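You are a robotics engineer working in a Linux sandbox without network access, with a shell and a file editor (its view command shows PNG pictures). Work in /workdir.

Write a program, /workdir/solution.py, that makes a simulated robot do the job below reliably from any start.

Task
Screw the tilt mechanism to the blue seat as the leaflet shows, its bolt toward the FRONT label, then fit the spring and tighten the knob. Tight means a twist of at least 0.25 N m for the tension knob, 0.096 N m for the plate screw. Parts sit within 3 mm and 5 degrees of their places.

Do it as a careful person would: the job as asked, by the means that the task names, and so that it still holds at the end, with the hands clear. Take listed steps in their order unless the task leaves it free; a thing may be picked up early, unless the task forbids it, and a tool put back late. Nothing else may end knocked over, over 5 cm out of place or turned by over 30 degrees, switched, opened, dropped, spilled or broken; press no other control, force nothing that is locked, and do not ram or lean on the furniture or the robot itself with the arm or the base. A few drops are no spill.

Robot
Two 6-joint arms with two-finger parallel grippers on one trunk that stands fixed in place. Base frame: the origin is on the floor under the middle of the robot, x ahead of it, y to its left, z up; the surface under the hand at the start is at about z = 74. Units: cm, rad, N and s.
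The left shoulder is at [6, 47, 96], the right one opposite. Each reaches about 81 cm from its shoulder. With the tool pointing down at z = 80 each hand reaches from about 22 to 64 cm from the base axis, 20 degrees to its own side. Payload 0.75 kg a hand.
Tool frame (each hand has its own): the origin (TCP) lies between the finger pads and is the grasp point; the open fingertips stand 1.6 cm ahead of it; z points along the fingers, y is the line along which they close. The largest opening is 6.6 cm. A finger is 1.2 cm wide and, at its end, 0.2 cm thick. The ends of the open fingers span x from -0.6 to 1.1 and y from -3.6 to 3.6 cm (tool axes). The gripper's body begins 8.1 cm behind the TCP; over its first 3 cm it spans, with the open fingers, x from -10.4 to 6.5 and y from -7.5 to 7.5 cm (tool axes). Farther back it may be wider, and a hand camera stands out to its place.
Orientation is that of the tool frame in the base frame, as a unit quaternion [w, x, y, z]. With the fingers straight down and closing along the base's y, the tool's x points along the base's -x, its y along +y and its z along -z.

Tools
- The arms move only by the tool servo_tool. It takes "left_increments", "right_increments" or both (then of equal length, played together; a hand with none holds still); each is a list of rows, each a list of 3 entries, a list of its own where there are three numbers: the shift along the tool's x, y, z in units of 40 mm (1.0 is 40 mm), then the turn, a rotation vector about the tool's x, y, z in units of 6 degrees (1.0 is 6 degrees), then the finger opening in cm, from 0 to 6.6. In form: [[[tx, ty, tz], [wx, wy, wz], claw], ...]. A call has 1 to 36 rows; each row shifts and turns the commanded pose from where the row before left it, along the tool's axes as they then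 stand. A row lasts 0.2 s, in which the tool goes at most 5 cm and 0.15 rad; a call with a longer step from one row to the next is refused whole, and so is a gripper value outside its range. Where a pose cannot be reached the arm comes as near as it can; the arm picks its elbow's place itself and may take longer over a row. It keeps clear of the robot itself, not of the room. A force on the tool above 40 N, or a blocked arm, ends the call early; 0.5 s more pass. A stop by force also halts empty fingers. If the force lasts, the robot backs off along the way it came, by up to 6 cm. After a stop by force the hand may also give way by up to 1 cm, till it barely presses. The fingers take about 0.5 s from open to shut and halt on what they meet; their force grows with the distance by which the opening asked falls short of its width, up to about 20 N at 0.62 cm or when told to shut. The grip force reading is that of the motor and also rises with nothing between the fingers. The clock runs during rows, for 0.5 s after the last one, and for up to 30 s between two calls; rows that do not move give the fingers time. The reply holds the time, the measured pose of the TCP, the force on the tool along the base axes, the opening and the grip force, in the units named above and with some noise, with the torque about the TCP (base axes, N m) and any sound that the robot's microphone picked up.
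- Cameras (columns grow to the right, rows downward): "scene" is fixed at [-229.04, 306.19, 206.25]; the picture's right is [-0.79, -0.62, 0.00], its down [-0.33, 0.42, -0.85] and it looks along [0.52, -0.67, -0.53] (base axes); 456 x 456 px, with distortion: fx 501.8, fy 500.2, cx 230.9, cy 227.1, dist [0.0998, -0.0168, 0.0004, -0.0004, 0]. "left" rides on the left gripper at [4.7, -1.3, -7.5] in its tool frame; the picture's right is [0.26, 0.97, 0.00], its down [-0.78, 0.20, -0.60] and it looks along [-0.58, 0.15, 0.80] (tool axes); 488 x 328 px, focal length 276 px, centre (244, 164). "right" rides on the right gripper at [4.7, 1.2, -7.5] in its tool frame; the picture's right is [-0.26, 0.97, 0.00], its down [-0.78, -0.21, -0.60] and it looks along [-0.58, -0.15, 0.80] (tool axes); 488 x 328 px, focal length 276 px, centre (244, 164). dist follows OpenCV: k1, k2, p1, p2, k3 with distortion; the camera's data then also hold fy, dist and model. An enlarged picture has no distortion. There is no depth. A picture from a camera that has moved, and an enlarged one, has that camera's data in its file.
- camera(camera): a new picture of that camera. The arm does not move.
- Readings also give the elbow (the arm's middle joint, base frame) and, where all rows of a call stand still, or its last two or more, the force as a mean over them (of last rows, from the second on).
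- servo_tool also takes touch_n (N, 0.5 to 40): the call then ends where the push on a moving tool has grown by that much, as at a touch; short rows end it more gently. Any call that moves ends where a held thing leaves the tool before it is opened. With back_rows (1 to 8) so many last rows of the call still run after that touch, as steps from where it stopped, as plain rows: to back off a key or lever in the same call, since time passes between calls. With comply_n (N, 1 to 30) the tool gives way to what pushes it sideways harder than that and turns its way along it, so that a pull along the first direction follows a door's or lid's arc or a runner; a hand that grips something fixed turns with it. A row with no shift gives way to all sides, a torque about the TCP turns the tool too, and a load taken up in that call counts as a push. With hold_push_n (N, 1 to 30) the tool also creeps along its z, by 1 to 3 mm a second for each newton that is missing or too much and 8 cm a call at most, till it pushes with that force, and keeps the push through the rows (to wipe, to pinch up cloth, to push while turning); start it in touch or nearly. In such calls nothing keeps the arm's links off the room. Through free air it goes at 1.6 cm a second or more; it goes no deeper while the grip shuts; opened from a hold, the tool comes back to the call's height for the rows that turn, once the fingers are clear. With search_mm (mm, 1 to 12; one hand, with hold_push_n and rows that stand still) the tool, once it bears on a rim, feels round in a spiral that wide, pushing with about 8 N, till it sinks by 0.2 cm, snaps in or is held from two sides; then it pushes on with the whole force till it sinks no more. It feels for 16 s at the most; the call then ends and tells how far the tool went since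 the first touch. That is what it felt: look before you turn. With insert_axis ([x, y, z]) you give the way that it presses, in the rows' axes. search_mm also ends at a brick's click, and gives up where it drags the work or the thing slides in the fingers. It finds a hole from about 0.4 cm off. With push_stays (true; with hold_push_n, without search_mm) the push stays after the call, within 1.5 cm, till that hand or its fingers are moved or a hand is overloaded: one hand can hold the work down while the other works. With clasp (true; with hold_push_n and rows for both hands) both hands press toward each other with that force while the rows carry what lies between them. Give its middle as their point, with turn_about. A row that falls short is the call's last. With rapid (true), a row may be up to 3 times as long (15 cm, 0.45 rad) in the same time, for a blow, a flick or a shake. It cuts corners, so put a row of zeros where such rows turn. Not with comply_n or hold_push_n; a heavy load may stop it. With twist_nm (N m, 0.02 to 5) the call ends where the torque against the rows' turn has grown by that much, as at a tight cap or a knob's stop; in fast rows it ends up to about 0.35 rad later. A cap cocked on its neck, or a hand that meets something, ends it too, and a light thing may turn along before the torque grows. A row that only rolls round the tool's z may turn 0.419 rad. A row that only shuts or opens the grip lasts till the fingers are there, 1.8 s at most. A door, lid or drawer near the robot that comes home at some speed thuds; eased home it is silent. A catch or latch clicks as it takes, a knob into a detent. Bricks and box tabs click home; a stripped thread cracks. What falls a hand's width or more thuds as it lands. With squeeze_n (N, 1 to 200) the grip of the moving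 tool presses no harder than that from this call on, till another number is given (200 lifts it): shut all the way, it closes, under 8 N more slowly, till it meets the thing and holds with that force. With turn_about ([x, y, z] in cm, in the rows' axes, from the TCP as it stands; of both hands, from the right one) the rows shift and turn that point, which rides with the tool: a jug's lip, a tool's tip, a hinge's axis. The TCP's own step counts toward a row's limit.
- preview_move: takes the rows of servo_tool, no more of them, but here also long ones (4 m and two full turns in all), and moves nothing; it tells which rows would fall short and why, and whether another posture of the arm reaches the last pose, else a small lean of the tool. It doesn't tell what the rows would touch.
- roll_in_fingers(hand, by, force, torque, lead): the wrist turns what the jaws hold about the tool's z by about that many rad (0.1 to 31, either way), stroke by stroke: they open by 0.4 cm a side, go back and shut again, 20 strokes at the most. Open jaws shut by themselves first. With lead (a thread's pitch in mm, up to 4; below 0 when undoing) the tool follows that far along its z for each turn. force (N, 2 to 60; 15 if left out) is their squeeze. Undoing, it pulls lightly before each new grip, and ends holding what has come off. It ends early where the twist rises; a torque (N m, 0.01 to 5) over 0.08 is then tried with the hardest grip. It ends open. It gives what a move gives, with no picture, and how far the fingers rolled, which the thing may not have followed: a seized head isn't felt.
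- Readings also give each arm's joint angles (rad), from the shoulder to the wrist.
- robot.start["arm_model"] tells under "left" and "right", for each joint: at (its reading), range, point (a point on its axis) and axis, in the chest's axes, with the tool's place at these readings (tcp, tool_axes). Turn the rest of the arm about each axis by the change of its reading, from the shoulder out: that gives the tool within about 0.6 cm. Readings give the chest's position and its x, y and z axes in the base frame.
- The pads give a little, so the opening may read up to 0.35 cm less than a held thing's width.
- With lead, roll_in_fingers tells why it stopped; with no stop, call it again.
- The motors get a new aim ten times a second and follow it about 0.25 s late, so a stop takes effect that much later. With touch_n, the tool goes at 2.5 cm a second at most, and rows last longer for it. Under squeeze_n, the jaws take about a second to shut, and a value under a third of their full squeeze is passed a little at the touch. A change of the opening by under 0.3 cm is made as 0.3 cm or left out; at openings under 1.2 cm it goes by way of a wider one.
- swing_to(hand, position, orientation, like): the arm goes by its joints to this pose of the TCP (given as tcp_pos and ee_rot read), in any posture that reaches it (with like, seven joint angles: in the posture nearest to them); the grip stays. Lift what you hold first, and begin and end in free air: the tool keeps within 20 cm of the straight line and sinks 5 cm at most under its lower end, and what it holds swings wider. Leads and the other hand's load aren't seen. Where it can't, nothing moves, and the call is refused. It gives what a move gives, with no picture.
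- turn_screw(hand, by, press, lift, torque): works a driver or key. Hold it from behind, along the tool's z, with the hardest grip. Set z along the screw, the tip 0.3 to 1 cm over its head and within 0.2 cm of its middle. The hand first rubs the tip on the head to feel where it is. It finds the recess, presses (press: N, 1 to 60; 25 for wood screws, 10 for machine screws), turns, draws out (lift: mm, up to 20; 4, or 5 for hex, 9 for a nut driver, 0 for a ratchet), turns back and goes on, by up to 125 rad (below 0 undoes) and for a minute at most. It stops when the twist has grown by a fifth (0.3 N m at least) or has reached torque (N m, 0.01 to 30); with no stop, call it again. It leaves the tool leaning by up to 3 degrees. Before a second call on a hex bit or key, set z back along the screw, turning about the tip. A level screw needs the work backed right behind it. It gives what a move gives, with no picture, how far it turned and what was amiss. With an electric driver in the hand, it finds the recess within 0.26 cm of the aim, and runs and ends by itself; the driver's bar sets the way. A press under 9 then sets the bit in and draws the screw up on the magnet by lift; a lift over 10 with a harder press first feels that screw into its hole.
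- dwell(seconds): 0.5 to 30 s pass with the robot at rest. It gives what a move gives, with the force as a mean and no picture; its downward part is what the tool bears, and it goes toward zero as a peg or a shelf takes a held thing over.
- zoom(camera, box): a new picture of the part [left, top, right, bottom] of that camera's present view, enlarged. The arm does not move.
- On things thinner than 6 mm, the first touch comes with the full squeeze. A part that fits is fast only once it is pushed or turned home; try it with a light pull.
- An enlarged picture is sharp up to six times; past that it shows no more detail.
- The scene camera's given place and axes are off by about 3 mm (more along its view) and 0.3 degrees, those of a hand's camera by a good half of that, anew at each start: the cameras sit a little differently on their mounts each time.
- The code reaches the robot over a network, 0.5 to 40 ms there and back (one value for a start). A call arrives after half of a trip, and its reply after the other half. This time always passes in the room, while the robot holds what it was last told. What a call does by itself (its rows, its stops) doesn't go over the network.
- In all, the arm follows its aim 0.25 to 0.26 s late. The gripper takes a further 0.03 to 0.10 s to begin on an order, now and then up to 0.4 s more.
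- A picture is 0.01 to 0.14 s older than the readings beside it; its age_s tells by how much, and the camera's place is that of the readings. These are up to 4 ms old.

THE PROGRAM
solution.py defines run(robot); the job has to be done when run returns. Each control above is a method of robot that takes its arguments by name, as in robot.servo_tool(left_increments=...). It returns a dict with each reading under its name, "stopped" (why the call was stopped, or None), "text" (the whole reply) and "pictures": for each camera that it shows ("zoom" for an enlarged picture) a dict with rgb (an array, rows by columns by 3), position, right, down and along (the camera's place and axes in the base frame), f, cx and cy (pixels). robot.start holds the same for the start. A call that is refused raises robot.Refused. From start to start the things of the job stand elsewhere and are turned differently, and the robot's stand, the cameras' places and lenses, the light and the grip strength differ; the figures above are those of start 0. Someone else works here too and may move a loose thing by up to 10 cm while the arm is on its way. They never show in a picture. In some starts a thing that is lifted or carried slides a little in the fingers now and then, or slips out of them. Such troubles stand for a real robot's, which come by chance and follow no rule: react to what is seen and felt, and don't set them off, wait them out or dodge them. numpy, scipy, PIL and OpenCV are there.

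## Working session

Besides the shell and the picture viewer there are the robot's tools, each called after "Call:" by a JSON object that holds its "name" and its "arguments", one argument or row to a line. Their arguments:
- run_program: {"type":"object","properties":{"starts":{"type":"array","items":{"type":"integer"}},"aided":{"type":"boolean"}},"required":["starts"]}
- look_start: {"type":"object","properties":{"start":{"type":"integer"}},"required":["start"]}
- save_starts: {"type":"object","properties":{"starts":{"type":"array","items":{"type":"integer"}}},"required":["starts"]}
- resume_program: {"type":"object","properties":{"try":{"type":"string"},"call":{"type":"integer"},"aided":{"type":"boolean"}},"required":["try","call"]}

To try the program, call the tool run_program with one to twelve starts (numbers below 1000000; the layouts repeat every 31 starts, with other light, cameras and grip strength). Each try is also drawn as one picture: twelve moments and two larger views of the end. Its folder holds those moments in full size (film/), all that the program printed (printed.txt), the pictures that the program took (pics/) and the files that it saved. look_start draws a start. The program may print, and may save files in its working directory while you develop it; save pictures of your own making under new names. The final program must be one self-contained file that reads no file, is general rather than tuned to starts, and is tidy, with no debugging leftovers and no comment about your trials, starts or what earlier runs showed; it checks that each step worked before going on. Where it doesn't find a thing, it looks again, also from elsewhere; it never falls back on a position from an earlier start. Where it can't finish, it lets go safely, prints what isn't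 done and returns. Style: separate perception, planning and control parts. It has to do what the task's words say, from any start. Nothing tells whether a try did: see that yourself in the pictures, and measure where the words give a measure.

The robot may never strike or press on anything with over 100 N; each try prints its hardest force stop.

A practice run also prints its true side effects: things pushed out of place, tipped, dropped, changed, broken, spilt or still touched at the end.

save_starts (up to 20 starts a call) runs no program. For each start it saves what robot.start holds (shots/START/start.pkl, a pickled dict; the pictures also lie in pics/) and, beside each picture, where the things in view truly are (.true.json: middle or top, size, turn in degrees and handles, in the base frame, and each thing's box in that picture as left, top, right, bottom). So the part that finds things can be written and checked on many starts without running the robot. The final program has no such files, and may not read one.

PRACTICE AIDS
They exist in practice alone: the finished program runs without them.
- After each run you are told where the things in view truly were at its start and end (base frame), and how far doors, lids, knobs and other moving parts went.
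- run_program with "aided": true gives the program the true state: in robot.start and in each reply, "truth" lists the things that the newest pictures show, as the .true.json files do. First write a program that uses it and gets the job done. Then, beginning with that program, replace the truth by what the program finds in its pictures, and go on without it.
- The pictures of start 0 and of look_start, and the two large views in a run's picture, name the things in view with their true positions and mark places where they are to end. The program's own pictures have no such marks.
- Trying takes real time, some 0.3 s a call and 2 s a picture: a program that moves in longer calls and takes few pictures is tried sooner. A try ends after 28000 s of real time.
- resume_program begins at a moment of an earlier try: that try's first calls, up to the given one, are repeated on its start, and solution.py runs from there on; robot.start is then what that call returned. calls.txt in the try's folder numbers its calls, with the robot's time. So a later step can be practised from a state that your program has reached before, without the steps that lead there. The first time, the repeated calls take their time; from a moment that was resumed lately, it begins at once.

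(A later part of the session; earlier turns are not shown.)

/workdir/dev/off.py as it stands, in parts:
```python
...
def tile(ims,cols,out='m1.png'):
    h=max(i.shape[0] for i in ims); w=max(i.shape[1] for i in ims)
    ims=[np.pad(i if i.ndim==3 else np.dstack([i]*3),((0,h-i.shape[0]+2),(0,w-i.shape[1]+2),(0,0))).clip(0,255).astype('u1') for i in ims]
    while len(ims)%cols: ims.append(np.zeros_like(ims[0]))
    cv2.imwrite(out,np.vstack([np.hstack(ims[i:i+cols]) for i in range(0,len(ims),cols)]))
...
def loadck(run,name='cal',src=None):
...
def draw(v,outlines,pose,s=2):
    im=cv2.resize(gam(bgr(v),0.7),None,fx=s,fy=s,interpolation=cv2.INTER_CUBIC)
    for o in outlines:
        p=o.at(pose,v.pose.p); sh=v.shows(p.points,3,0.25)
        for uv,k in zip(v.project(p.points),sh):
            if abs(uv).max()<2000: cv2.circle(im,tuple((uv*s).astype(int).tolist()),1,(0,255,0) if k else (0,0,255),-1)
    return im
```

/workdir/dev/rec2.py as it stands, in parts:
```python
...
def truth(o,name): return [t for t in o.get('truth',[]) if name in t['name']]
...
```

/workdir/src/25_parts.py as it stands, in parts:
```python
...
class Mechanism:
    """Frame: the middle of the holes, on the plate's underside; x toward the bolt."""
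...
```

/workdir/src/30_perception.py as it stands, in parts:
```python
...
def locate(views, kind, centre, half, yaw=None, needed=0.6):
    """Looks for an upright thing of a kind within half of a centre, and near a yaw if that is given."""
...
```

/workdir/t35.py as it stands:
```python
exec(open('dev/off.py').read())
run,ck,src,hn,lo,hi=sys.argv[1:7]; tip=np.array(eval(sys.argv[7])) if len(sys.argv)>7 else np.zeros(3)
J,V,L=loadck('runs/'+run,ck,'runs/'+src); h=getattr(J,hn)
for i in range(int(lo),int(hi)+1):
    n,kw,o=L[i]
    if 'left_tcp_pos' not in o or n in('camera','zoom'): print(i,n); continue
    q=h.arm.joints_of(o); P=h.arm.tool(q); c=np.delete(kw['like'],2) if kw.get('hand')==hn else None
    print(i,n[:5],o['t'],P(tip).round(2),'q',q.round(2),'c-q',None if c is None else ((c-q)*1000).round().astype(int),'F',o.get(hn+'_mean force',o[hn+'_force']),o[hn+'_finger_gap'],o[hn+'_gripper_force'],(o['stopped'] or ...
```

Call:
{"name": "run_program", "arguments": {
  "starts": [11,20,22,1,2,3],
  "aided": true
}}

```text
start 11: the program ran to its end; ended at 592 s after 473 calls; force stops 16, the hardest at 61 N; side effects: none; picture: runs/077_start11/film.png
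truly, at the start (base frame, cm): blue typist seat middle [42.5, 0.9, 76.9], turned -89.0 degrees; tilt mechanism middle [42.6, 37.6, 78.9], turned -80.0 degrees; tension spring middle [42.8, -20.6, 76.0], turned -96.0 degrees; tension knob middle [37.1, -38.1, 76.4], turned -93.0 degrees; plate screw middle [27.6, -38.4, 76.2], turned -94.0 degrees; electric cross screwdriver middle [57.9, -33.7, 89.9], turned -93.0 degrees; screw block middle [28.0, -33.2, 75.0], turned -94.0 degrees; way bar (green end pushed in: it drives in; red: o middle [57.4, -33.7, 84.8], slid to 0.5 (shut -0.5, open 0.5); cross screwdriver middle [58.5, -25.4, 84.1], turned -93.0 degrees; tool block middle [58.2, -29.5, 77.5], turned -93.0 degrees; leaflet middle [74.9, -12.3, 87.3], turned -92.0 degrees
truly, at the end (base frame, cm): blue typist seat middle [42.5, 0.9, 76.9], turned -89.0 degrees; tilt mechanism middle [42.1, 36.8, 78.9], turned -83.0 degrees; tension spring middle [42.8, -20.6, 76.0], turned -96.0 degrees; tension knob middle [37.1, -38.1, 76.4], turned -93.0 degrees; grey castor middle [26.5, 81.8, 78.6], turned -94.0 degrees; grey castor middle [34.7, 81.8, 78.6], turned -86.0 degrees; grey castor middle [42.9, 81.8, 78.6], turned -82.0 degrees; electric cross screwdriver middle [57.9, -33.7, 89.9], turned -93.0 degrees; castor block middle [34.6, 87.5, 75.4], turned -90.0 degrees; screw block middle [28.0, -33.2, 75.0], turned -94.0 degrees; cross screwdriver middle [58.5, -25.4, 84.1], turned -93.0 degrees
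truly, parts that move: way bar (green end pushed in: it drives in; red: o slides from -5 (shut) to 5 (open) mm: 5 at the start, 5 to 5 on the way, 5 at the end; electric cross screwdriver shaft turns from 0 (shut) to 360 (open) degrees: 0 at the start, 0 to 0 on the way, 0 at the end
Failure("the mechanism's holes could not be lined up")

start 20: the program ran to its end; ended at 659 s after 622 calls; force stops 0; side effects: ty drivers power is still touched; picture: runs/077_start20/film.png
truly, at the start (base frame, cm): blue typist seat middle [46.1, -0.4, 76.9], turned -92.0 degrees; tilt mechanism middle [48.2, 37.9, 78.9], turned -73.0 degrees; tension spring middle [41.1, -27.0, 76.0], turned -112.0 degrees; tension knob middle [40.8, -36.1, 76.4], turned -89.0 degrees; electric cross screwdriver middle [53.0, -35.6, 89.9], turned -126.0 degrees; way bar (green end pushed in: it drives in; red: o middle [52.6, -35.3, 84.8], slid to 0.5 (shut -0.5, open 0.5); cross screwdriver middle [58.1, -28.9, 84.1], turned -126.0 degrees; electric cross screwdriver shaft middle [53.1, -35.6, 79.5], turned to 0.0 degrees (shut 0.0, open 360.0); screw block middle [32.1, -29.2, 75.0], turned -72.0 degrees; tool block middle [55.6, -32.2, 77.5], turned -126.0 degrees
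truly, at the end (base frame, cm): blue typist seat middle [46.1, -0.3, 76.9], turned -92.0 degrees; tilt mechanism middle [51.4, -0.5, 84.7], turned -92.0 degrees; tension knob middle [40.8, -36.1, 76.4], turned -89.0 degrees; electric cross screwdriver middle [30.8, 0.3, 102.2], turned 0.0 degrees; way bar (green end pushed in: it drives in; red: o middle [30.9, -0.2, 97.1], slid to 0.5 (shut -0.5, open 0.5); electric cross screwdriver shaft middle [30.9, 0.3, 91.8], turned to -8852.1 degrees (shut 0.0, open 360.0); cross screwdriver middle [58.0, -28.9, 84.1], turned -126.0 degrees
truly, parts that move: way bar (green end pushed in: it drives in; red: o slides from -5 (shut) to 5 (open) mm: 5 at the start, 5 to 5 on the way, 5 at the end; electric cross screwdriver shaft turns from 0 (shut) to 360 (open) degrees: 0 at the start, -8852.1 to 0 on the way, -8852.1 at the end
Failure('left hand: it found no way there; nothing moved')

start 22: the program ran to its end; ended at 467 s after 456 calls; force stops 0; side effects: ty screw3 is still touched; picture: runs/077_start22/film.png
truly, at the start (base frame, cm): blue typist seat middle [42.8, -1.5, 76.9], turned -96.0 degrees; tilt mechanism middle [48.8, 36.5, 78.9], turned -111.0 degrees; tension spring middle [32.2, -26.6, 76.0], turned -133.0 degrees; tension knob middle [33.2, -36.2, 76.4], turned -166.0 degrees; electric cross screwdriver middle [45.9, -40.2, 89.9], turned -122.0 degrees; way bar (green end pushed in: it drives in; red: o middle [45.5, -40.0, 84.8], slid to 0.5 (shut -0.5, open 0.5); screw block middle [25.2, -31.5, 75.0], turned -93.0 degrees; cross screwdriver middle [50.4, -33.2, 84.1], turned -122.0 degrees; electric cross screwdriver shaft middle [46.0, -40.2, 79.5], turned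 to 0.0 degrees (shut 0.0, open 360.0); tool block middle [48.2, -36.7, 77.5], turned -122.0 degrees
truly, at the end (base frame, cm): blue typist seat middle [42.8, -1.4, 76.9], turned -96.0 degrees; tilt mechanism middle [48.0, -1.9, 84.7], turned -96.0 degrees; tension knob middle [33.2, -36.2, 76.4], turned -166.0 degrees; plate screw middle [49.2, -12.6, 80.1], turned -105.0 degrees; plate screw middle [49.0, -13.0, 82.3], turned -67.0 degrees; cross screwdriver middle [50.4, -33.2, 84.1], turned -122.0 degrees; tool block middle [48.2, -36.7, 77.5], turned -122.0 degrees; leaflet middle [75.7, -6.3, 87.3], turned -87.0 degrees; way bar (green end pushed in: it drives in; red: o middle [45.5, -40.0, 84.8], slid to 0.5 (shut -0.5, open 0.5); electric cross screwdriver middle [45.9, -40.2, 89.9], turned -122.0 degrees; screw block middle [25.0, -31.6, 75.0], turned -94.0 degrees
truly, parts that move: way bar (green end pushed in: it drives in; red: o slides from -5 (shut) to 5 (open) mm: 5 at the start, 5 to 5 on the way, 5 at the end; electric cross screwdriver shaft turns from 0 (shut) to 360 (open) degrees: 0 at the start, 0 to 0 on the way, 0 at the end
Failure('a screw does not go into its hole')

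start 1: the program ran to its end; ended at 509 s after 473 calls; force stops 0; side effects: none; picture: runs/077_start1/film.png
truly, at the start (base frame, cm): blue typist seat middle [60.9, 6.3, 76.9], turned -92.0 degrees; tilt mechanism middle [54.2, 43.3, 78.9], turned -78.0 degrees; tension spring middle [52.6, -24.7, 76.0], turned -123.0 degrees; tension knob middle [51.4, -33.5, 76.4], turned -80.0 degrees; plate screw middle [41.3, -18.5, 76.2], turned -80.0 degrees; plate screw middle [41.9, -21.9, 76.2], turned -80.0 degrees; plate screw middle [42.5, -25.4, 76.2], turned -80.0 degrees; plate screw middle [43.1, -28.8, 76.2], turned -80.0 degrees; screw block middle [42.2, -23.7, 75.0], turned -80.0 degrees; cross screwdriver middle [61.9, -27.0, 84.1], turned -79.0 degrees; electric cross screwdriver middle [63.4, -35.3, 89.9], turned -79.0 degrees; way bar (green end pushed in: it drives in; red: o middle [62.9, -35.3, 84.8], slid to 0.5 (shut -0.5, open 0.5); tool block middle [62.7, -31.1, 77.5], turned -79.0 degrees; electric cross screwdriver shaft middle [63.4, -35.2, 79.5], turned to 0.0 degrees (shut 0.0, open 360.0)
truly, at the end (base frame, cm): blue typist seat middle [60.8, 6.4, 76.9], turned -92.0 degrees; tilt mechanism middle [66.1, 6.2, 84.7], turned -92.0 degrees; tension spring middle [52.6, -24.7, 76.0], turned -123.0 degrees; tension knob middle [51.4, -33.5, 76.4], turned -80.0 degrees; plate screw middle [41.2, -18.6, 76.2], turned -81.0 degrees; plate screw middle [41.8, -22.1, 76.2], turned -81.0 degrees; plate screw middle [53.7, 17.1, 80.1], turned -51.0 degrees; screw block middle [42.1, -23.8, 75.0], turned -81.0 degrees; cross screwdriver middle [61.9, -27.0, 84.1], turned -79.0 degrees; way bar (green end pushed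 in: it drives in; red: o middle [62.9, -35.3, 84.8], slid to 0.5 (shut -0.5, open 0.5); tool block middle [62.7, -31.1, 77.5], turned -79.0 degrees; electric cross screwdriver middle [63.4, -35.3, 89.9], turned -79.0 degrees
truly, parts that move: way bar (green end pushed in: it drives in; red: o slides from -5 (shut) to 5 (open) mm: 5 at the start, 5 to 5 on the way, 5 at the end; electric cross screwdriver shaft turns from 0 (shut) to 360 (open) degrees: 0 at the start, 0 to 0 on the way, 0 at the end
Failure('right hand: it found no way there; nothing moved')

start 2: the program ran to its end; ended at 979 s after 998 calls; force stops 0; side effects: ty spring was dropped, not set down; picture: runs/077_start2/film.png
truly, at the start (base frame, cm): blue typist seat middle [52.2, 5.0, 76.9], turned 93.0 degrees; tilt mechanism middle [53.1, 44.4, 78.9], turned -20.0 degrees; tension spring middle [49.4, -20.3, 76.0], turned -72.0 degrees; tension knob middle [43.7, -30.5, 76.4], turned -48.0 degrees; electric cross screwdriver middle [63.5, -34.6, 89.9], turned -89.0 degrees; screw block middle [33.9, -26.8, 75.0], turned -93.0 degrees; cross screwdriver middle [63.4, -26.3, 84.1], turned -89.0 degrees; way bar (green end pushed in: it drives in; red: o middle [63.0, -34.7, 84.8], slid to 0.5 (shut -0.5, open 0.5); electric cross screwdriver shaft middle [63.6, -34.6, 79.5], turned to 0.0 degrees (shut 0.0, open 360.0); tool block middle [63.5, -30.4, 77.5], turned -89.0 degrees
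truly, at the end (base frame, cm): blue typist seat middle [52.1, 5.1, 76.9], turned 93.0 degrees; tilt mechanism middle [46.8, 4.9, 84.7], turned 93.0 degrees; tension knob middle [43.7, -30.5, 76.4], turned -48.0 degrees; plate screw middle [45.1, -5.8, 79.5], turned -172.0 degrees; plate screw middle [60.1, -5.1, 79.5], turned -107.0 degrees; plate screw middle [59.1, 15.9, 79.5], turned -167.0 degrees; plate screw middle [44.1, 15.2, 79.5], turned -109.0 degrees; screw block middle [33.6, -27.1, 75.0], turned -94.0 degrees; cross screwdriver middle [63.5, -25.8, 84.1], turned -66.0 degrees; electric cross screwdriver middle [63.4, -34.8, 89.9], turned -104.0 degrees; way bar (green end pushed in: it drives in; red: o middle [62.9, -34.6, 84.8], slid to 0.5 (shut -0.5, open 0.5); tool block middle [63.4, -30.3, 77.5], turned -89.0 degrees; electric cross screwdriver shaft middle [63.5, -34.6, 79.5], turned to -16443.3 degrees (shut 0.0, open 360.0)
truly, parts that move: way bar (green end pushed in: it drives in; red: o slides from -5 (shut) to 5 (open) mm: 5 at the start, 5 to 5 on the way, 5 at the end; electric cross screwdriver shaft turns from 0 (shut) to 360 (open) degrees: 0 at the start, -16443.3 to 0 on the way, -16443.3 at the end
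Dropped('right hand: stopped (right hand): the held thing left the tool; the commanded pose is now the measured one')

start 3: the program ran to its end; ended at 1008 s after 998 calls; force stops 0; side effects: ty screw4 is still touched; picture: runs/077_start3/film.png
truly, at the start (base frame, cm): blue typist seat middle [56.9, 4.7, 76.9], turned -90.0 degrees; tilt mechanism middle [55.3, 44.5, 78.9], turned 8.0 degrees; tension spring middle [57.0, -18.2, 76.0], turned -67.0 degrees; tension knob middle [61.0, -26.9, 76.4], turned -73.0 degrees; plate screw middle [44.1, -23.4, 76.2], turned -88.0 degrees; plate screw middle [44.3, -26.9, 76.2], turned -88.0 degrees; plate screw middle [44.4, -30.4, 76.2], turned -88.0 degrees; plate screw middle [44.5, -33.9, 76.2], turned -88.0 degrees; screw block middle [44.3, -28.6, 75.0], turned -88.0 degrees; cross screwdriver middle [71.9, -25.5, 84.1], turned -72.0 degrees; electric cross screwdriver middle [74.5, -33.5, 89.9], turned -72.0 degrees; way bar (green end pushed in: it drives in; red: o middle [74.0, -33.6, 84.8], slid to 0.5 (shut -0.5, open 0.5); tool block middle [73.2, -29.4, 77.5], turned -72.0 degrees; electric cross screwdriver shaft middle [74.5, -33.4, 79.5], turned to 0.0 degrees (shut 0.0, open 360.0)
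truly, at the end (base frame, cm): blue typist seat middle [56.9, 4.7, 76.9], turned -90.0 degrees; tilt mechanism middle [62.4, 4.5, 84.7], turned -90.0 degrees; tension spring middle [57.0, -18.2, 76.0], turned -67.0 degrees; plate screw middle [44.1, -23.4, 76.2], turned -89.0 degrees; plate screw middle [44.2, -26.9, 76.2], turned -89.0 degrees; plate screw middle [44.2, -30.4, 76.2], turned -89.0 degrees; plate screw middle [49.7, -5.8, 81.9], turned -62.0 degrees; screw block middle [44.2, -28.6, 75.0], turned -89.0 degrees; cross screwdriver middle [71.9, -25.5, 84.1], turned -72.0 degrees; tool block middle [73.2, -29.4, 77.5], turned -72.0 degrees; electric cross screwdriver middle [74.5, -33.5, 89.9], turned -72.0 degrees; leaflet middle [90.2, 8.2, 87.3], turned -84.0 degrees
truly, parts that move: way bar (green end pushed in: it drives in; red: o slides from -5 (shut) to 5 (open) mm: 5 at the start, 5 to 5 on the way, 5 at the end; electric cross screwdriver shaft turns from 0 (shut) to 360 (open) degrees: 0 at the start, 0 to 0 on the way, 0 at the end
Failure('a screw does not go into its hole')
```

```bash
cd /workdir; cat src/62_mechanism.py src/63_screws.py
```

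```text
class MechanismStep:
    """Carries the mechanism onto the seat and lines its holes up with the inserts."""

    GOOD, FAIR = 0.15, 0.22
    LIFTING_REACH = 35.0
    FINGERTIP = np.array([0.0, 0.0, 1.3])

    def __init__(self, bench):
        self.bench = bench
        self.hand = bench.left

    @property
    def place(self):
        return self.bench.places[Mechanism]

    def lifting_place(self):
        """Where the mechanism is near enough to the shoulder to be lifted high."""
        out = (self.place.p - self.hand.arm.shoulder) * [1, 1, 0]
        return self.place.shifted(-unit(out) * max(0.0, norm(out) - self.LIFTING_REACH))

    def plan_carry(self):
        """A grip, the postures over the mechanism and over the seat, and the place nearest its own that they reach."""
        seat, hand, options = self.bench.seat, self.hand, []
        for grip, short in itertools.product(Mechanism.GRIPS, (0, 2, 4, 6, 8, 10)):
            place = seat.shifted(short * unit((hand.arm.shoulder - seat.p) * [1, 1, 0]))
            stands = (hand.planner.stands(pose @ grip, -UP, back, [Mechanism.NAME])
                      for pose, back in ((self.place, 8.0), (self.lifting_place(), 9.0), (place, 2.5)))
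            for take, lift, put in itertools.product(*stands):
                if min(take[1][4] * lift[1][4], lift[2][4] * put[1][4]) > 0 and abs(take[1] - put[1]).max() < 3.5:
                    cost = max(take[0], lift[0], put[0]) + 2 * (1 + grip.R[2, 2]) + 0.1 * short + (short > 0)
                    options.append((cost, grip, take[2], put[2], place))
        if not options:
            raise Failure("no grip carries the mechanism to the seat")
        return min(options, key=lambda option: option[0])[1:]

    def pushers(self, spot, way):
        """For each hand that can push at a spot with its shut fingers: the cost, its pose before, and the posture over it."""
        found = {}
        for hand in (self.bench.left, self.bench.right):
            opening, hand.body.opening = hand.body.opening, 0.0
            for turn, lean, roll in itertools.product(range(-90, 91, 30), (0, 14, 28, 40, 50), (0, 90, 180, 270)):
                R = leaning(math.atan2(way[1], way[0]) + deg(turn), deg(lean), deg(roll))
                pose = Pose(spot - 1.2 * way - R @ self.FINGERTIP, R)
                for strain, q, over in hand.planner.stands(pose, -UP, 3.0, ["other arm"], 0.7)[:1]:
                    cost = strain + (lean / 50) ** 2 + 0.1 * np.abs(q[3:]).sum() + 0.5 * (hand is not self.hand)
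                    if cost < found.get(hand, (math.inf,))[0]:
                        found[hand] = cost, hand, pose, over
            hand.body.opening = opening
        return sorted(found.values(), key=lambda pusher: pusher[0])

    def plan_push(self):
        """The first of a few pushes that together bring the mechanism to its place: its pusher, way and length."""
        place, seat = self.place, self.bench.seat
        middle, arm = Mechanism.MIDDLE_OF_WEIGHT, norm(Seat.HOLES[0])
        wanted = np.r_[place.inverse()(seat(middle))[:2] - middle[:2], arm * wrap(seat.yaw - place.yaw)]
        spots, ways = Mechanism.PUSHES[:, 0], Mechanism.PUSHES[:, 1]
        levers = np.cross(spots - middle, ways)[:, 2]
        effects = np.c_[ways[:, :2], arm * levers / Mechanism.GYRATION ** 2]
        usable = np.ones(len(spots), bool)
        while usable.any():
            amounts = nnls(np.vstack([effects.T, np.full(len(spots), 0.06)]) * usable, np.r_[wanted, 0])[0]
            k = int((amounts * (1 + np.abs(levers) / 4)).argmax())
            way = place.R @ ways[k]
            pushers = self.pushers(place(spots[k]), way)
            print('plan', wanted, amounts.round(2), k, [(p[1].name, round(p[0], 1)) for p in pushers])
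            if pushers and amounts[k] > 0:
                length = min(amounts[k], 3.0)
                self.expected = np.r_[place.R[:2, :2] @ effects[k, :2], 0, 0, 0, effects[k, 2] / arm] * length
                return pushers[0][1:], way, length * (1 + (levers[k] / Mechanism.GYRATION) ** 2)
            usable[k if amounts[k] > 0 else slice(None)] = False
        raise Failure("no hand reaches to push the mechanism into place")

    def take(self, grip):
        """Grips the mechanism from just above; gives the grip as it came out, or None."""
        hand = self.hand
        hand.approach((self.place @ grip).shifted(2.5 * UP), within=0.05, tries=4)
        hand.slide(self.place @ grip, 0.6)
        before = hand.pose.p
        if abs(hand.grip(0.0) - Mechanism.WIDTH) > 0.3:
            print('gap', hand.gap)
            self.let_go()
            return None
        print('gap', hand.gap, before - (self.place @ grip).p, hand.pose.p - (self.place @ grip).p)
        hand.hold(Mechanism.SPHERES, self.place, Mechanism.WEIGHT)
        return self.place.inverse() @ hand.pose

    def let_go(self):
        self.hand.release(Hand.OPEN)
        self.hand.slide(self.hand.pose.shifted(4 * UP))

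    def carry(self):
        """Brings the mechanism from the table onto the seat."""
        bench, hand = self.bench, self.hand
        for _ in range(5):
            grip, over, target, place = self.plan_carry()
            hand.travel(over)
            shift = bench.check(Mechanism, [hand.picture()])
            if shift is None:
                bench.find(hand, Mechanism, [self.place.p], 14)
            elif shift < 1.0 and (grip := self.take(grip)):
                break
        else:
            raise Failure("the mechanism could not be gripped")
        del bench.obstacles[Mechanism.NAME]
        hand.body.weight = Mechanism.WEIGHT / 3
        hand.slide(self.lifting_place() @ grip)
        hand.body.weight = Mechanism.WEIGHT
        hand.slide((self.lifting_place() @ grip).shifted(9 * UP))
        hand.travel(target)
        hand.slide((place @ grip).shifted(-0.2 * UP), 0.4)
        hand.body.weight = 0.0
        hand.relax()
        lies = hand.pose @ grip.inverse()
        print('lies', lies.p - place.p, lies.yaw - place.yaw)
        bench.note(Mechanism, Pose([*lies.p[:2], Seat.TOP], rot_z(lies.yaw)))
        self.let_go()

    def push(self):
        (hand, pose, over), way, length = self.plan_push()
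        bench = self.bench
        bench.make_room(hand, over)
        hand.grip(0.0)
        hand.travel(over)
        hand.approach(pose.shifted(0.6 * UP), self.FINGERTIP, within=0.1, tries=2)
        hand.step(pose)
        moved = hand.shove(self.FINGERTIP, way, length)
        print('pushed', hand.name, pose.R[:, 2], way, '%.2f of %.2f' % (moved, length), self.expected * moved / length)
        bench.note(Mechanism, self.place.nudged(self.expected * moved / length))
        hand.slide(hand.pose.shifted(3 * UP))
        hand.grip(Hand.OPEN)
        if hand is not self.hand:
            bench.park(hand)

    def measure(self):
        """Finds the mechanism on the seat by its holes; gives how far the worst one lies from its insert."""
        bench = self.bench
        for half in (1.0, 0.7, 0.7):
            model, found = [], []
            for hole in Seat.HOLES:
                spot = self.place(hole)
                point = bench.inspect(self.hand, spot, lambda view: find_hole(view, spot, half))
                if point is not None:
                    model.append(hole)
                    found.append(point)
            if len(found) >= 3:
                pose = fit_level(np.array(model), np.array(found))
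                print('residual', (pose(model) - found)[:, :2].round(2).tolist(), pose.p - bench.seat.p, pose.yaw - bench.seat.yaw)
                if np.abs(pose(model) - found).max() < 0.1:
                    bench.note(Mechanism, pose)
                    return np.linalg.norm(pose(Seat.HOLES) - bench.seat(Seat.HOLES), axis=1).max()
            bench.find(self.hand, Mechanism, [self.place.p], 10)
        raise Failure("the mechanism's holes are not seen")

    def recover(self):
        """Lets go, and finds the mechanism where it has come to lie."""
        hand = self.hand
        below = hand.pose.p * [1, 1, 0]
        self.let_go()
        self.bench.obstacles[Mechanism.NAME] = [Box(below + [-16, -16, TABLE], below + [16, 16, hand.pose.p[2] - 2])]
        self.bench.find(hand, Mechanism, [below + TABLE * UP, below + Seat.TOP * UP], 10)

    def run(self):
        bench = self.bench
        bench.park(bench.right)
        bench.find(self.hand, Mechanism, [np.array([bench.seat.p[0], 40.0, TABLE])], 16)
        del bench.obstacles["unseen on the left"]
        for attempt in range(16):
            try:
                if self.place.p[2] < Seat.TOP - 1:
                    self.carry()
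                else:
                    miss = self.measure()
                    print('MISS', miss)
                    if miss < (self.GOOD if attempt < 9 else self.FAIR):
                        return
                    self.push()
            except (Dropped, Bumped) as trouble:
                print(trouble)
                self.recover()
        raise Failure("the mechanism's holes could not be lined up")


class ScrewStep:
    """Stands a screw in each hole. Those beyond the right hand's reach pass through a hole that both hands reach."""

    OPENING = 2.4

    def __init__(self, bench):
        self.bench = bench
        self.stock = [0, 1, 2, 3]
        self.heads = bench.heads

    def pinches(self, hand, head):
        return hand.planner.grips(lambda R: Screw.pinch(head, R), self.OPENING, 3.5)

    def take(self, hand, head, goal, over):
        """Pinches a head and draws the screw up; gives its tip in the tool's frame, or None."""
        hand.grip(self.OPENING)
        hand.travel(over)
        point = goal.inverse()(head)
        hand.approach(goal.shifted(0.8 * UP), point)
        hand.advance(goal)
        print('at', hand.pose(point) - head)
        gap = hand.grip(0.0)
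        print('gap', gap, hand.pose(point) - head)
        held = abs(gap - Screw.WIDTH) < 0.12
        tip = hand.pose.inverse()(head + Screw.TIP) * [1, 0, 1]
        if held:
            hand.hold(Screw.SPHERES, Pose(head))
        else:
            hand.grip(self.OPENING)
        hand.rise(0.4, 0.9, 1.5, 3.5)
        return tip if held else None

    def put(self, hand, tip, pose, over, k):
        """Lowers the held screw into a hole, trying round about if it stops short, and lets go."""
        bench = self.bench
        nut, hole = bench.seat(Seat.HOLES[k]), bench.places[Mechanism](Seat.HOLES[k])
        hand.travel(over)
        for radius, angle in [(0.0, 0)] + [(r, a + 200 * r) for r in (0.17, 0.33) for a in range(0, 360, 60)]:
            spot = nut + 0.3 * (hole - nut) + rot_z(deg(angle))[:, 0] * radius
            goal = Pose(spot - pose.R @ tip, pose.R)
            hand.approach(goal.shifted((Mechanism.PLATE + 0.3) * UP), tip, within=0.05, tries=4)
            first = hand.pose(tip) - spot
            sunk = all(hand.advance(goal.shifted(-depth * UP), tip) < 0.25 for depth in (0.2, 0.62))
            print('   sink', k, sunk, 'hole-nut', (hole - nut)[:2], first, hand.pose(tip) - spot)
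            if sunk:
                hand.release(self.OPENING)
                return hand.rise(0.4, 0.9, 1.5, 3.5)
            hand.rise(0.4, 0.9)
        raise Failure("a screw does not go into its hole")

    def head_at(self, k):
        return np.r_[self.bench.seat(Seat.HOLES[k])[:2], Screw.STANDING]

    def standing(self, hand, k):
        """Where the head of the screw in a hole shows; None if there is none."""
        head = self.head_at(k)
        return self.bench.inspect(hand, head, lambda view: find_head(view, head, 0.4, False), views=3)

    def next_in_block(self):
        """The head of a screw that is still in the block."""
        bench = self.bench
        for _ in range(3):
            for k in self.stock:
                spot = bench.places[ScrewBlock](ScrewBlock.HEADS[k])
                head = bench.inspect(bench.right, spot, lambda view: find_head(view, spot, 0.8, True), [ScrewBlock.NAME])
                if head is not None:
                    return k, head
            bench.find(bench.right, ScrewBlock, [bench.places[ScrewBlock].p], 12)
        raise Failure("no screw is found in the block")

    def bring(self, hand, head, k):
        """Takes a screw to a hole; tells if it came away."""
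        plan = Planner.pair(self.pinches(hand, head), self.pinches(hand, self.head_at(k)))
        if plan is None:
            raise Failure("a screw is out of reach")
        print('bring', hand.name, k, plan[0][0].R[:, 2], plan[1][0].R[:, 2])
        tip = self.take(hand, head, *plan[0])
        if tip is not None:
            self.put(hand, tip, *plan[1], k)
            self.heads[k] = self.standing(hand, k)
            print('stands', k, self.heads[k])
        return tip is not None

    def run(self):
        bench = self.bench
        left, right = bench.left, bench.right
        costs = {hand: [min((cost for cost, _, _ in self.pinches(hand, self.head_at(k)).values()), default=99)
                        for k in range(4)] for hand in (left, right)}
        station = int(np.add(costs[left], costs[right]).argmin())
        remote = [k for k in range(4) if k != station and costs[right][k] > costs[left][k] + 1.5]
        order = remote + [k for k in range(4) if k not in remote and k != station] + [station]
        print(np.round(costs[left], 1), np.round(costs[right], 1), station, order)
        for _ in range(14):
            k = next((k for k in order if self.heads[k] is None), None)
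            if k is None:
                return
            if k in remote and self.heads[station] is not None:
                bench.park(right)
                if self.bring(left, self.heads[station], k):
                    self.heads[station] = None
                bench.park(left)
            else:
                slot, head = self.next_in_block()
                if self.bring(right, head, station if k in remote else k):
                    self.stock.remove(slot)
        raise Failure("not all screws could be set in")
```

```bash
cd /workdir; cut -c1-170 runs/077_start11/o.txt | head -50; echo; for s in 20 1; do tail -22 runs/077_start$s/o.txt | grep -v '^ *\(File\|\^\|~\)' | cut -c1-200; echo; done
```

```text
#107 [0.33 0.36 0.19 0.1  0.34 0.13 0.23 0.29 0.47 0.38 0.15 0.22 0.27 0.41 0.2  0.27 0.35 0.39 0.53 0.38 0.13 0.27 0.37 0.37] [42.414  0.541 79.8  ]
#108 checkpoint cal call 108 t 132.9 cpu 10
#138 left hand: stopped (left hand): the force on the tool passed its limit at 48 N (the readings are from after the stop); the commanded pose is now the measured one
#158 left hand: stopped (left hand): the force on the tool passed its limit at 49 N (the readings are from after the stop); the commanded pose is now the measured one
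#177 left hand: stopped (left hand): the force on the tool passed its limit at 44 N (the readings are from after the stop); the commanded pose is now the measured one
#195 left hand: stopped (left hand): the force on the tool passed its limit at 40 N (the readings are from after the stop); the commanded pose is now the measured one
#218 left hand: stopped (left hand): the force on the tool passed its limit at 52 N (the readings are from after the stop); the commanded pose is now the measured one
#236 left hand: stopped (left hand): the force on the tool passed its limit at 48 N (the readings are from after the stop); the commanded pose is now the measured one
#255 left hand: stopped (left hand): the force on the tool passed its limit at 46 N (the readings are from after the stop); the commanded pose is now the measured one
#278 left hand: stopped (left hand): the force on the tool passed its limit at 52 N (the readings are from after the stop); the commanded pose is now the measured one
#302 left hand: stopped (left hand): the force on the tool passed its limit at 54 N (the readings are from after the stop); the commanded pose is now the measured one
#322 left hand: stopped (left hand): the force on the tool passed its limit at 50 N (the readings are from after the stop); the commanded pose is now the measured one
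#344 left hand: stopped (left hand): the force on the tool passed its limit at 61 N (the readings are from after the stop); the commanded pose is now the measured one
#371 left hand: stopped (left hand): the force on the tool passed its limit at 50 N (the readings are from after the stop); the commanded pose is now the measured one
#392 left hand: stopped (left hand): the force on the tool passed its limit at 44 N (the readings are from after the stop); the commanded pose is now the measured one
#414 left hand: stopped (left hand): the force on the tool passed its limit at 43 N (the readings are from after the stop); the commanded pose is now the measured one
#437 left hand: stopped (left hand): the force on the tool passed its limit at 49 N (the readings are from after the stop); the commanded pose is now the measured one
#460 left hand: stopped (left hand): the force on the tool passed its limit at 48 N (the readings are from after the stop); the commanded pose is now the measured one
#473 Traceback (most recent call last):
  File "solution.py", line 2253, in guarded
    try: body(rb,restore(rb) if 'CKPT' in globals() else Bench(rb))
         ~~~~^^^^^^^^^^^^^^^^^^^^^^^^^^^^^^^^^^^^^^^^^^^^^^^^^^^^^^
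  File "solution.py", line 2268, in body
    def body(rb,J): upto(rb,J)
                    ~~~~^^^^^^
  File "solution.py", line 2267, in upto
    f(); done.append(name); ckpt(rb,J,name)
    ~^^
  File "solution.py", line 2262, in <lambda>
    def stages(rb,J): return (('cal',lambda:print(J.calibrate().round(2),J.seat.p)),('mech',lambda:MechanismStep(J).run()),('right',J.survey_tools),('screws',lambda:Screw
                                                                                                   ~~~~~~~~~~~~~~~~~~~~^^
  File "solution.py", line 1748, in run
    raise Failure("the mechanism's holes could not be lined up")
<run_path>.Failure: the mechanism's holes could not be lined up

#473 real 422 s, 474 calls

    if self.grasp(taker, place, grip, before):
    hand.approach(goal, way=way, within=0.08, tries=3)
    self.aim(q + self.offset(q, sense))
    self.aim((self.command + command) / 2, splits - 1)
    return self.aim(command, splits - 1)
    self.aim((self.command + command) / 2, splits - 1)
    raise Failure(f"{self.name} hand: {refusal}")
<run_path>.Failure: left hand: it found no way there; nothing moved

#617 real 459 s, 618 calls

    self.travel(goal)
    self.move(q)
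    self.aim(q + self.offset(q, np.clip((q - self.q) / 0.003, -1, 1)))
    return self.aim(command, splits - 1)
    return self.aim(command, splits - 1)
    return self.aim(command, splits - 1)
    raise Failure(f"{self.name} hand: {refusal}")
<run_path>.Failure: right hand: it found no way there; nothing moved

#469 real 337 s, 470 calls
```

```bash
cd /workdir; sed -i 's/^J,V,L=loadck.*/J,V,L=loadck("runs\/"+run,ck,"runs\/"+src); h=getattr(J,hn)/' t35.py; python t35.py 077_start11 cal 077_start11 left 128 142 | cut -c1-220; grep -n REFUSED runs/077_start{20,1,2,3,22}/o.txt | cut -c1-130 | awk -F: '{print $1, $3}' | cut -c1-40 | sort | uniq -c | sort -k2,2 -k3.2n | head -40
```

```text
128 dwell 158.3 [49.26 65.19 93.09] q [-0.49  0.39  1.49 -2.92 -1.18  0.  ] c-q None F [-0.27, -0.19, 0.51] 6.61 0.0  
129 camera
130 swing 165.8 [62.2  51.1  99.29] q [-0.26  0.31  1.72 -1.85 -0.53 -0.48] c-q [  3 -31  -2   4   3   3] F [4.7, 1.8, -0.7] 6.61 0.0  
131 swing 167.8 [58.43 49.31 93.85] q [-0.02  0.23  1.96 -0.77  0.12 -0.97] c-q [  4 -30   2 -18   0  26] F [4.2, -0.8, -2.4] 6.61 0.1  
132 swing 169.7 [37.75 36.18 84.28] q [ 0.21  0.15  2.19  0.28  0.76 -1.42] c-q [  2 -22   0   7   9  -3] F [2.6, -0.6, -2.3] 6.61 0.1  
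133 dwell 170.7 [37.49 36.16 84.26] q [ 0.21  0.15  2.19  0.28  0.77 -1.41] c-q None F [2.1, -0.43, -2.0] 6.61 0.0  
134 camera
135 swing 171.8 [38.86 36.43 80.99] q [ 0.2   0.25  2.2   0.33  0.64 -1.49] c-q [ -2  -1   3   7 -10  -1] F [1.1, -0.5, 2.0] 6.61 0.0  
136 swing 172.6 [38.45 36.45 79.92] q [ 0.2   0.28  2.21  0.35  0.61 -1.52] c-q [ 16  24  11  10 -19  -5] F [-4.5, 6.5, 30.0] 6.61 0.1  
137 swing 173.4 [38.36 36.46 79.93] q [ 0.2   0.28  2.21  0.35  0.61 -1.5 ] c-q [ 7 -2 -2 -2  0 -1] F [0.9, 1.3, 8.4] 6.55 0.1  
138 swing 174.4 [38.38 36.48 79.95] q [ 0.2   0.27  2.22  0.36  0.6  -1.51] c-q [ 28  50  15  11 -28 -14] F [-1.3, 1.0, 9.7] 6.61 0.2  the force on the tool passed  
139 servo 175.6 [38.37 36.46 79.96] q [ 0.2   0.27  2.22  0.36  0.6  -1.51] c-q None F [-2.95, 1.05, 7.83] 6.61 0.1  
140 servo 177.1 [38.19 36.14 83.28] q [ 0.21  0.18  2.19  0.3   0.72 -1.44] c-q None F [-1.3, -0.1, -2.8] 6.61 0.0  
141 swing 178.7 [30.19 42.34 89.05] q [-0.27 -0.04  2.38  0.63  1.16 -0.72] c-q [ -6 -21   5   9   5   3] F [2.9, 1.0, -1.9] 6.61 0.0  
142 swing 180.1 [25.41 42.59 97.23] q [-0.76 -0.33  2.65  0.97  1.54  0.09] c-q [-4 -9  2 10  7  0] F [1.8, 0.4, -0.6] 6.61 0.0  
      1 runs/077_start1/o.txt #466 REFUSED swing
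      1 runs/077_start1/o.txt #467 REFUSED swing
      1 runs/077_start1/o.txt #468 REFUSED swing
      1 runs/077_start1/o.txt #469 REFUSED swing
      1 runs/077_start2/o.txt #790 REFUSED swing
      1 runs/077_start2/o.txt #82 REFUSED swing_
      1 runs/077_start2/o.txt #993 REFUSED swing
      1 runs/077_start20/o.txt #605 REFUSED swin
      2 runs/077_start20/o.txt #616 REFUSED swin
      2 runs/077_start20/o.txt #617 REFUSED swin
      1 runs/077_start3/o.txt #84 REFUSED swing_
```

```bash
cd /workdir; cat > t43.py <<'E'
exec(open('dev/off.py').read())
J,V,L=loadck('runs/077_start11','cal')
ks=[k for k in V if 108<k<160]; print(ks)
P=locate([V[k] for k in ks if k<130],Mechanism,np.array([42,40,74.]),22); print(P.p,math.degrees(P.yaw))
print(truth(V[134].reply,'tilt'))
ims=[draw(V[k],Mechanism.EDGES,P,1) for k in ks[:8]]
tile(ims,3)
E
python t43.py
```

```text
[115, 120, 124, 129, 134, 144, 148, 151, 154]
[37.62  36.454 74.   ] -80.99687352620438
[{'name': 'tilt mechanism', 'centre': [42.6, 37.6, 78.9], 'size': [23.9, 28.4, 9.8], 'yaw': -80.0, 'tilt': 0, 'foot_top_z': [74.0, 83.8]}]
```

View /workdir/m1.png

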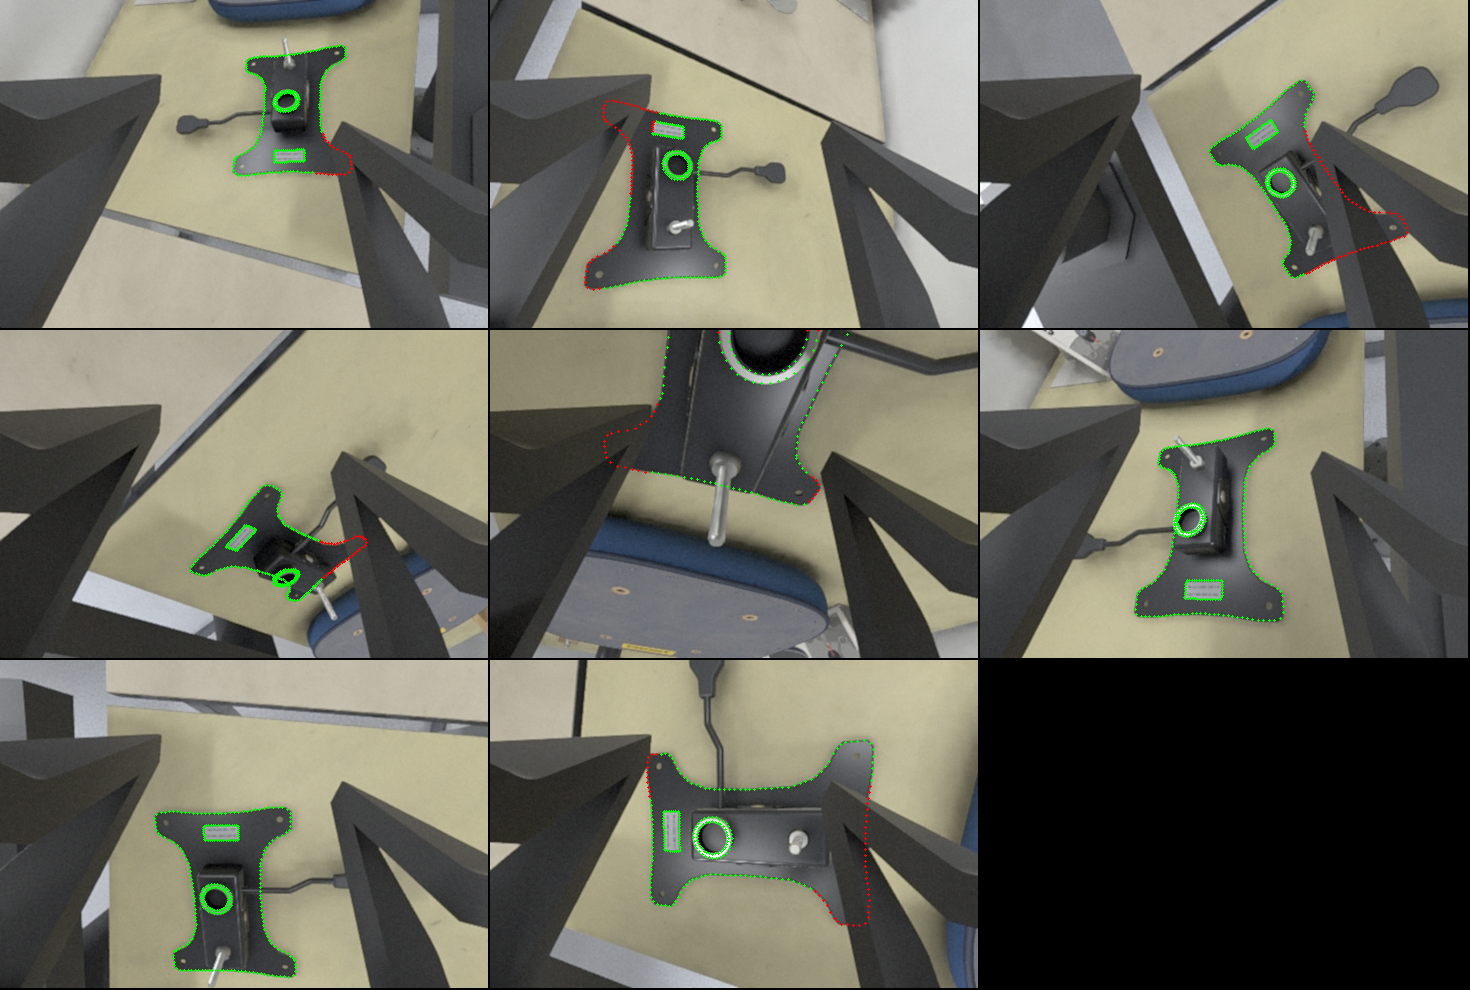

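```bash
cd /workdir; for s in 22 3; do echo == $s; grep -v 'shove\|^ \|Traceback' runs/077_start$s/o.txt | cut -c1-150 | sed -n '/checkpoint right/,$p' | awk '/sink/{n++; if(n>9 && n%6) next} {print}' | head -48; done
```

```text
== 22
#224 checkpoint right call 224 t 267.2 cpu 24
#224 [99.   0.2  0.1  0.4] [ 0.1 99.   0.4  0.1] 3 [1, 0, 2, 3]
#227       head 0.96 [-0.02  0.04  0.  ]
#227 bring right 3 [-0.229 -0.122 -0.966] [-0.162 -0.202 -0.966]
#237 at [ 0.008 -0.009  0.01 ]
#238 gap 0.99 [-0.009 -0.019 -0.031]
#252    sink 3 True hole-nut [ 0.011 -0.021] [-0.032 -0.029  0.54 ] [-0.03   0.006 -0.663]
#260       head 0.87 [0.   0.02 0.  ]
#260 stands 3 [ 34.635 -11.233  81.1  ]
#262 bring left 1 [ 0.2   -0.407 -0.891] [ 0.346 -0.294 -0.891]
#271 at [-0.052 -0.018 -0.044]
#272 gap 0.99 [-0.034  0.018 -0.092]
#284    sink 1 True hole-nut [-0.052  0.033] [-0.006 -0.014  0.636] [ 0.007  0.012 -0.583]
#292       head 0.83 [0.   0.02 0.  ]
#292 stands 1 [51.614  8.202 81.1  ]
#299       head 0.96 [-0.08 -0.04  0.  ]
#299 bring right 0 [ 0.  0. -1.] [ 0.  0. -1.]
#310 at [-0.071 -0.029 -0.034]
#311 gap 0.99 [-0.098 -0.036 -0.093]
#324    sink 0 True hole-nut [0.016 0.027] [-0.045 -0.029  0.554] [-0.099  0.028 -0.775]
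#329 stands 0 None
#333       head 0.97 [-0.16 -0.12  0.  ]
#333 bring right 0 [ 0.  0. -1.] [ 0.  0. -1.]
#343 at [-0.011  0.037  0.042]
#344 gap 0.99 [-0.057  0.039 -0.003]
#361    sink 0 False hole-nut [0.016 0.027] [-0.104 -0.481 -0.017] [ 0.019 -0.399 -0.194]
#372    sink 0 False hole-nut [0.016 0.027] [-0.063  0.079  0.548] [0.029 0.1   0.098]
#384    sink 0 False hole-nut [0.016 0.027] [-0.008 -0.019  0.585] [ 0.056  0.064 -0.175]
#392    sink 0 False hole-nut [0.016 0.027] [0.001 0.006 0.539] [ 0.039  0.071 -0.182]
#398    sink 0 False hole-nut [0.016 0.027] [-0.019 -0.046  0.573] [ 0.031  0.031 -0.161]
#408    sink 0 False hole-nut [0.016 0.027] [0.006 0.032 0.536] [ 0.077  0.136 -0.161]
#428    sink 0 False hole-nut [0.016 0.027] [ 0.032 -0.017  0.618] [ 0.036  0.021 -0.149]
<run_path>.Failure: a screw does not go into its hole

#456 real 318 s, 457 calls
== 3
#897 checkpoint right call 897 t 926.2 cpu 72
#897 [99.   0.5  0.1  0.8] [ 1.6 99.   2.9  0.2] 3 [1, 2, 0, 3]
#900       head 0.96 [-0.02  0.    0.  ]
#900 bring right 3 [ 0.245  0.084 -0.966] [ 0.186  0.18  -0.966]
#908 at [-0.118 -0.01  -0.1  ]
#909 gap 0.96 [-0.128 -0.011 -0.114]
#920    sink 3 False hole-nut [ 0.168 -0.093] [-0.031 -0.025  0.581] [0.045 0.129 0.226]
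#925    sink 3 False hole-nut [ 0.168 -0.093] [ 0.027 -0.034  0.575] [0.149 0.134 0.195]
#930    sink 3 False hole-nut [ 0.168 -0.093] [0.006 0.003 0.597] [0.023 0.136 0.212]
#935    sink 3 False hole-nut [ 0.168 -0.093] [-0.008  0.011  0.557] [0.095 0.229 0.21 ]
#942    sink 3 False hole-nut [ 0.168 -0.093] [-0.042  0.02   0.48 ] [0.013 0.106 0.223]
#947    sink 3 False hole-nut [ 0.168 -0.093] [-0.031 -0.004  0.569] [0.035 0.122 0.224]
#959    sink 3 False hole-nut [ 0.168 -0.093] [0.031 0.025 0.583] [ 0.172  0.16  -0.113]
#964    sink 3 False hole-nut [ 0.168 -0.093] [-0.041  0.016  0.577] [0.017 0.173 0.195]
#969    sink 3 False hole-nut [ 0.168 -0.093] [ 0.029 -0.016  0.492] [0.116 0.064 0.16 ]
#990    sink 3 False hole-nut [ 0.168 -0.093] [ 0.021 -0.041  0.594] [0.077 0.135 0.133]
<run_path>.Failure: a screw does not go into its hole

#997 real 742 s, 998 calls
```

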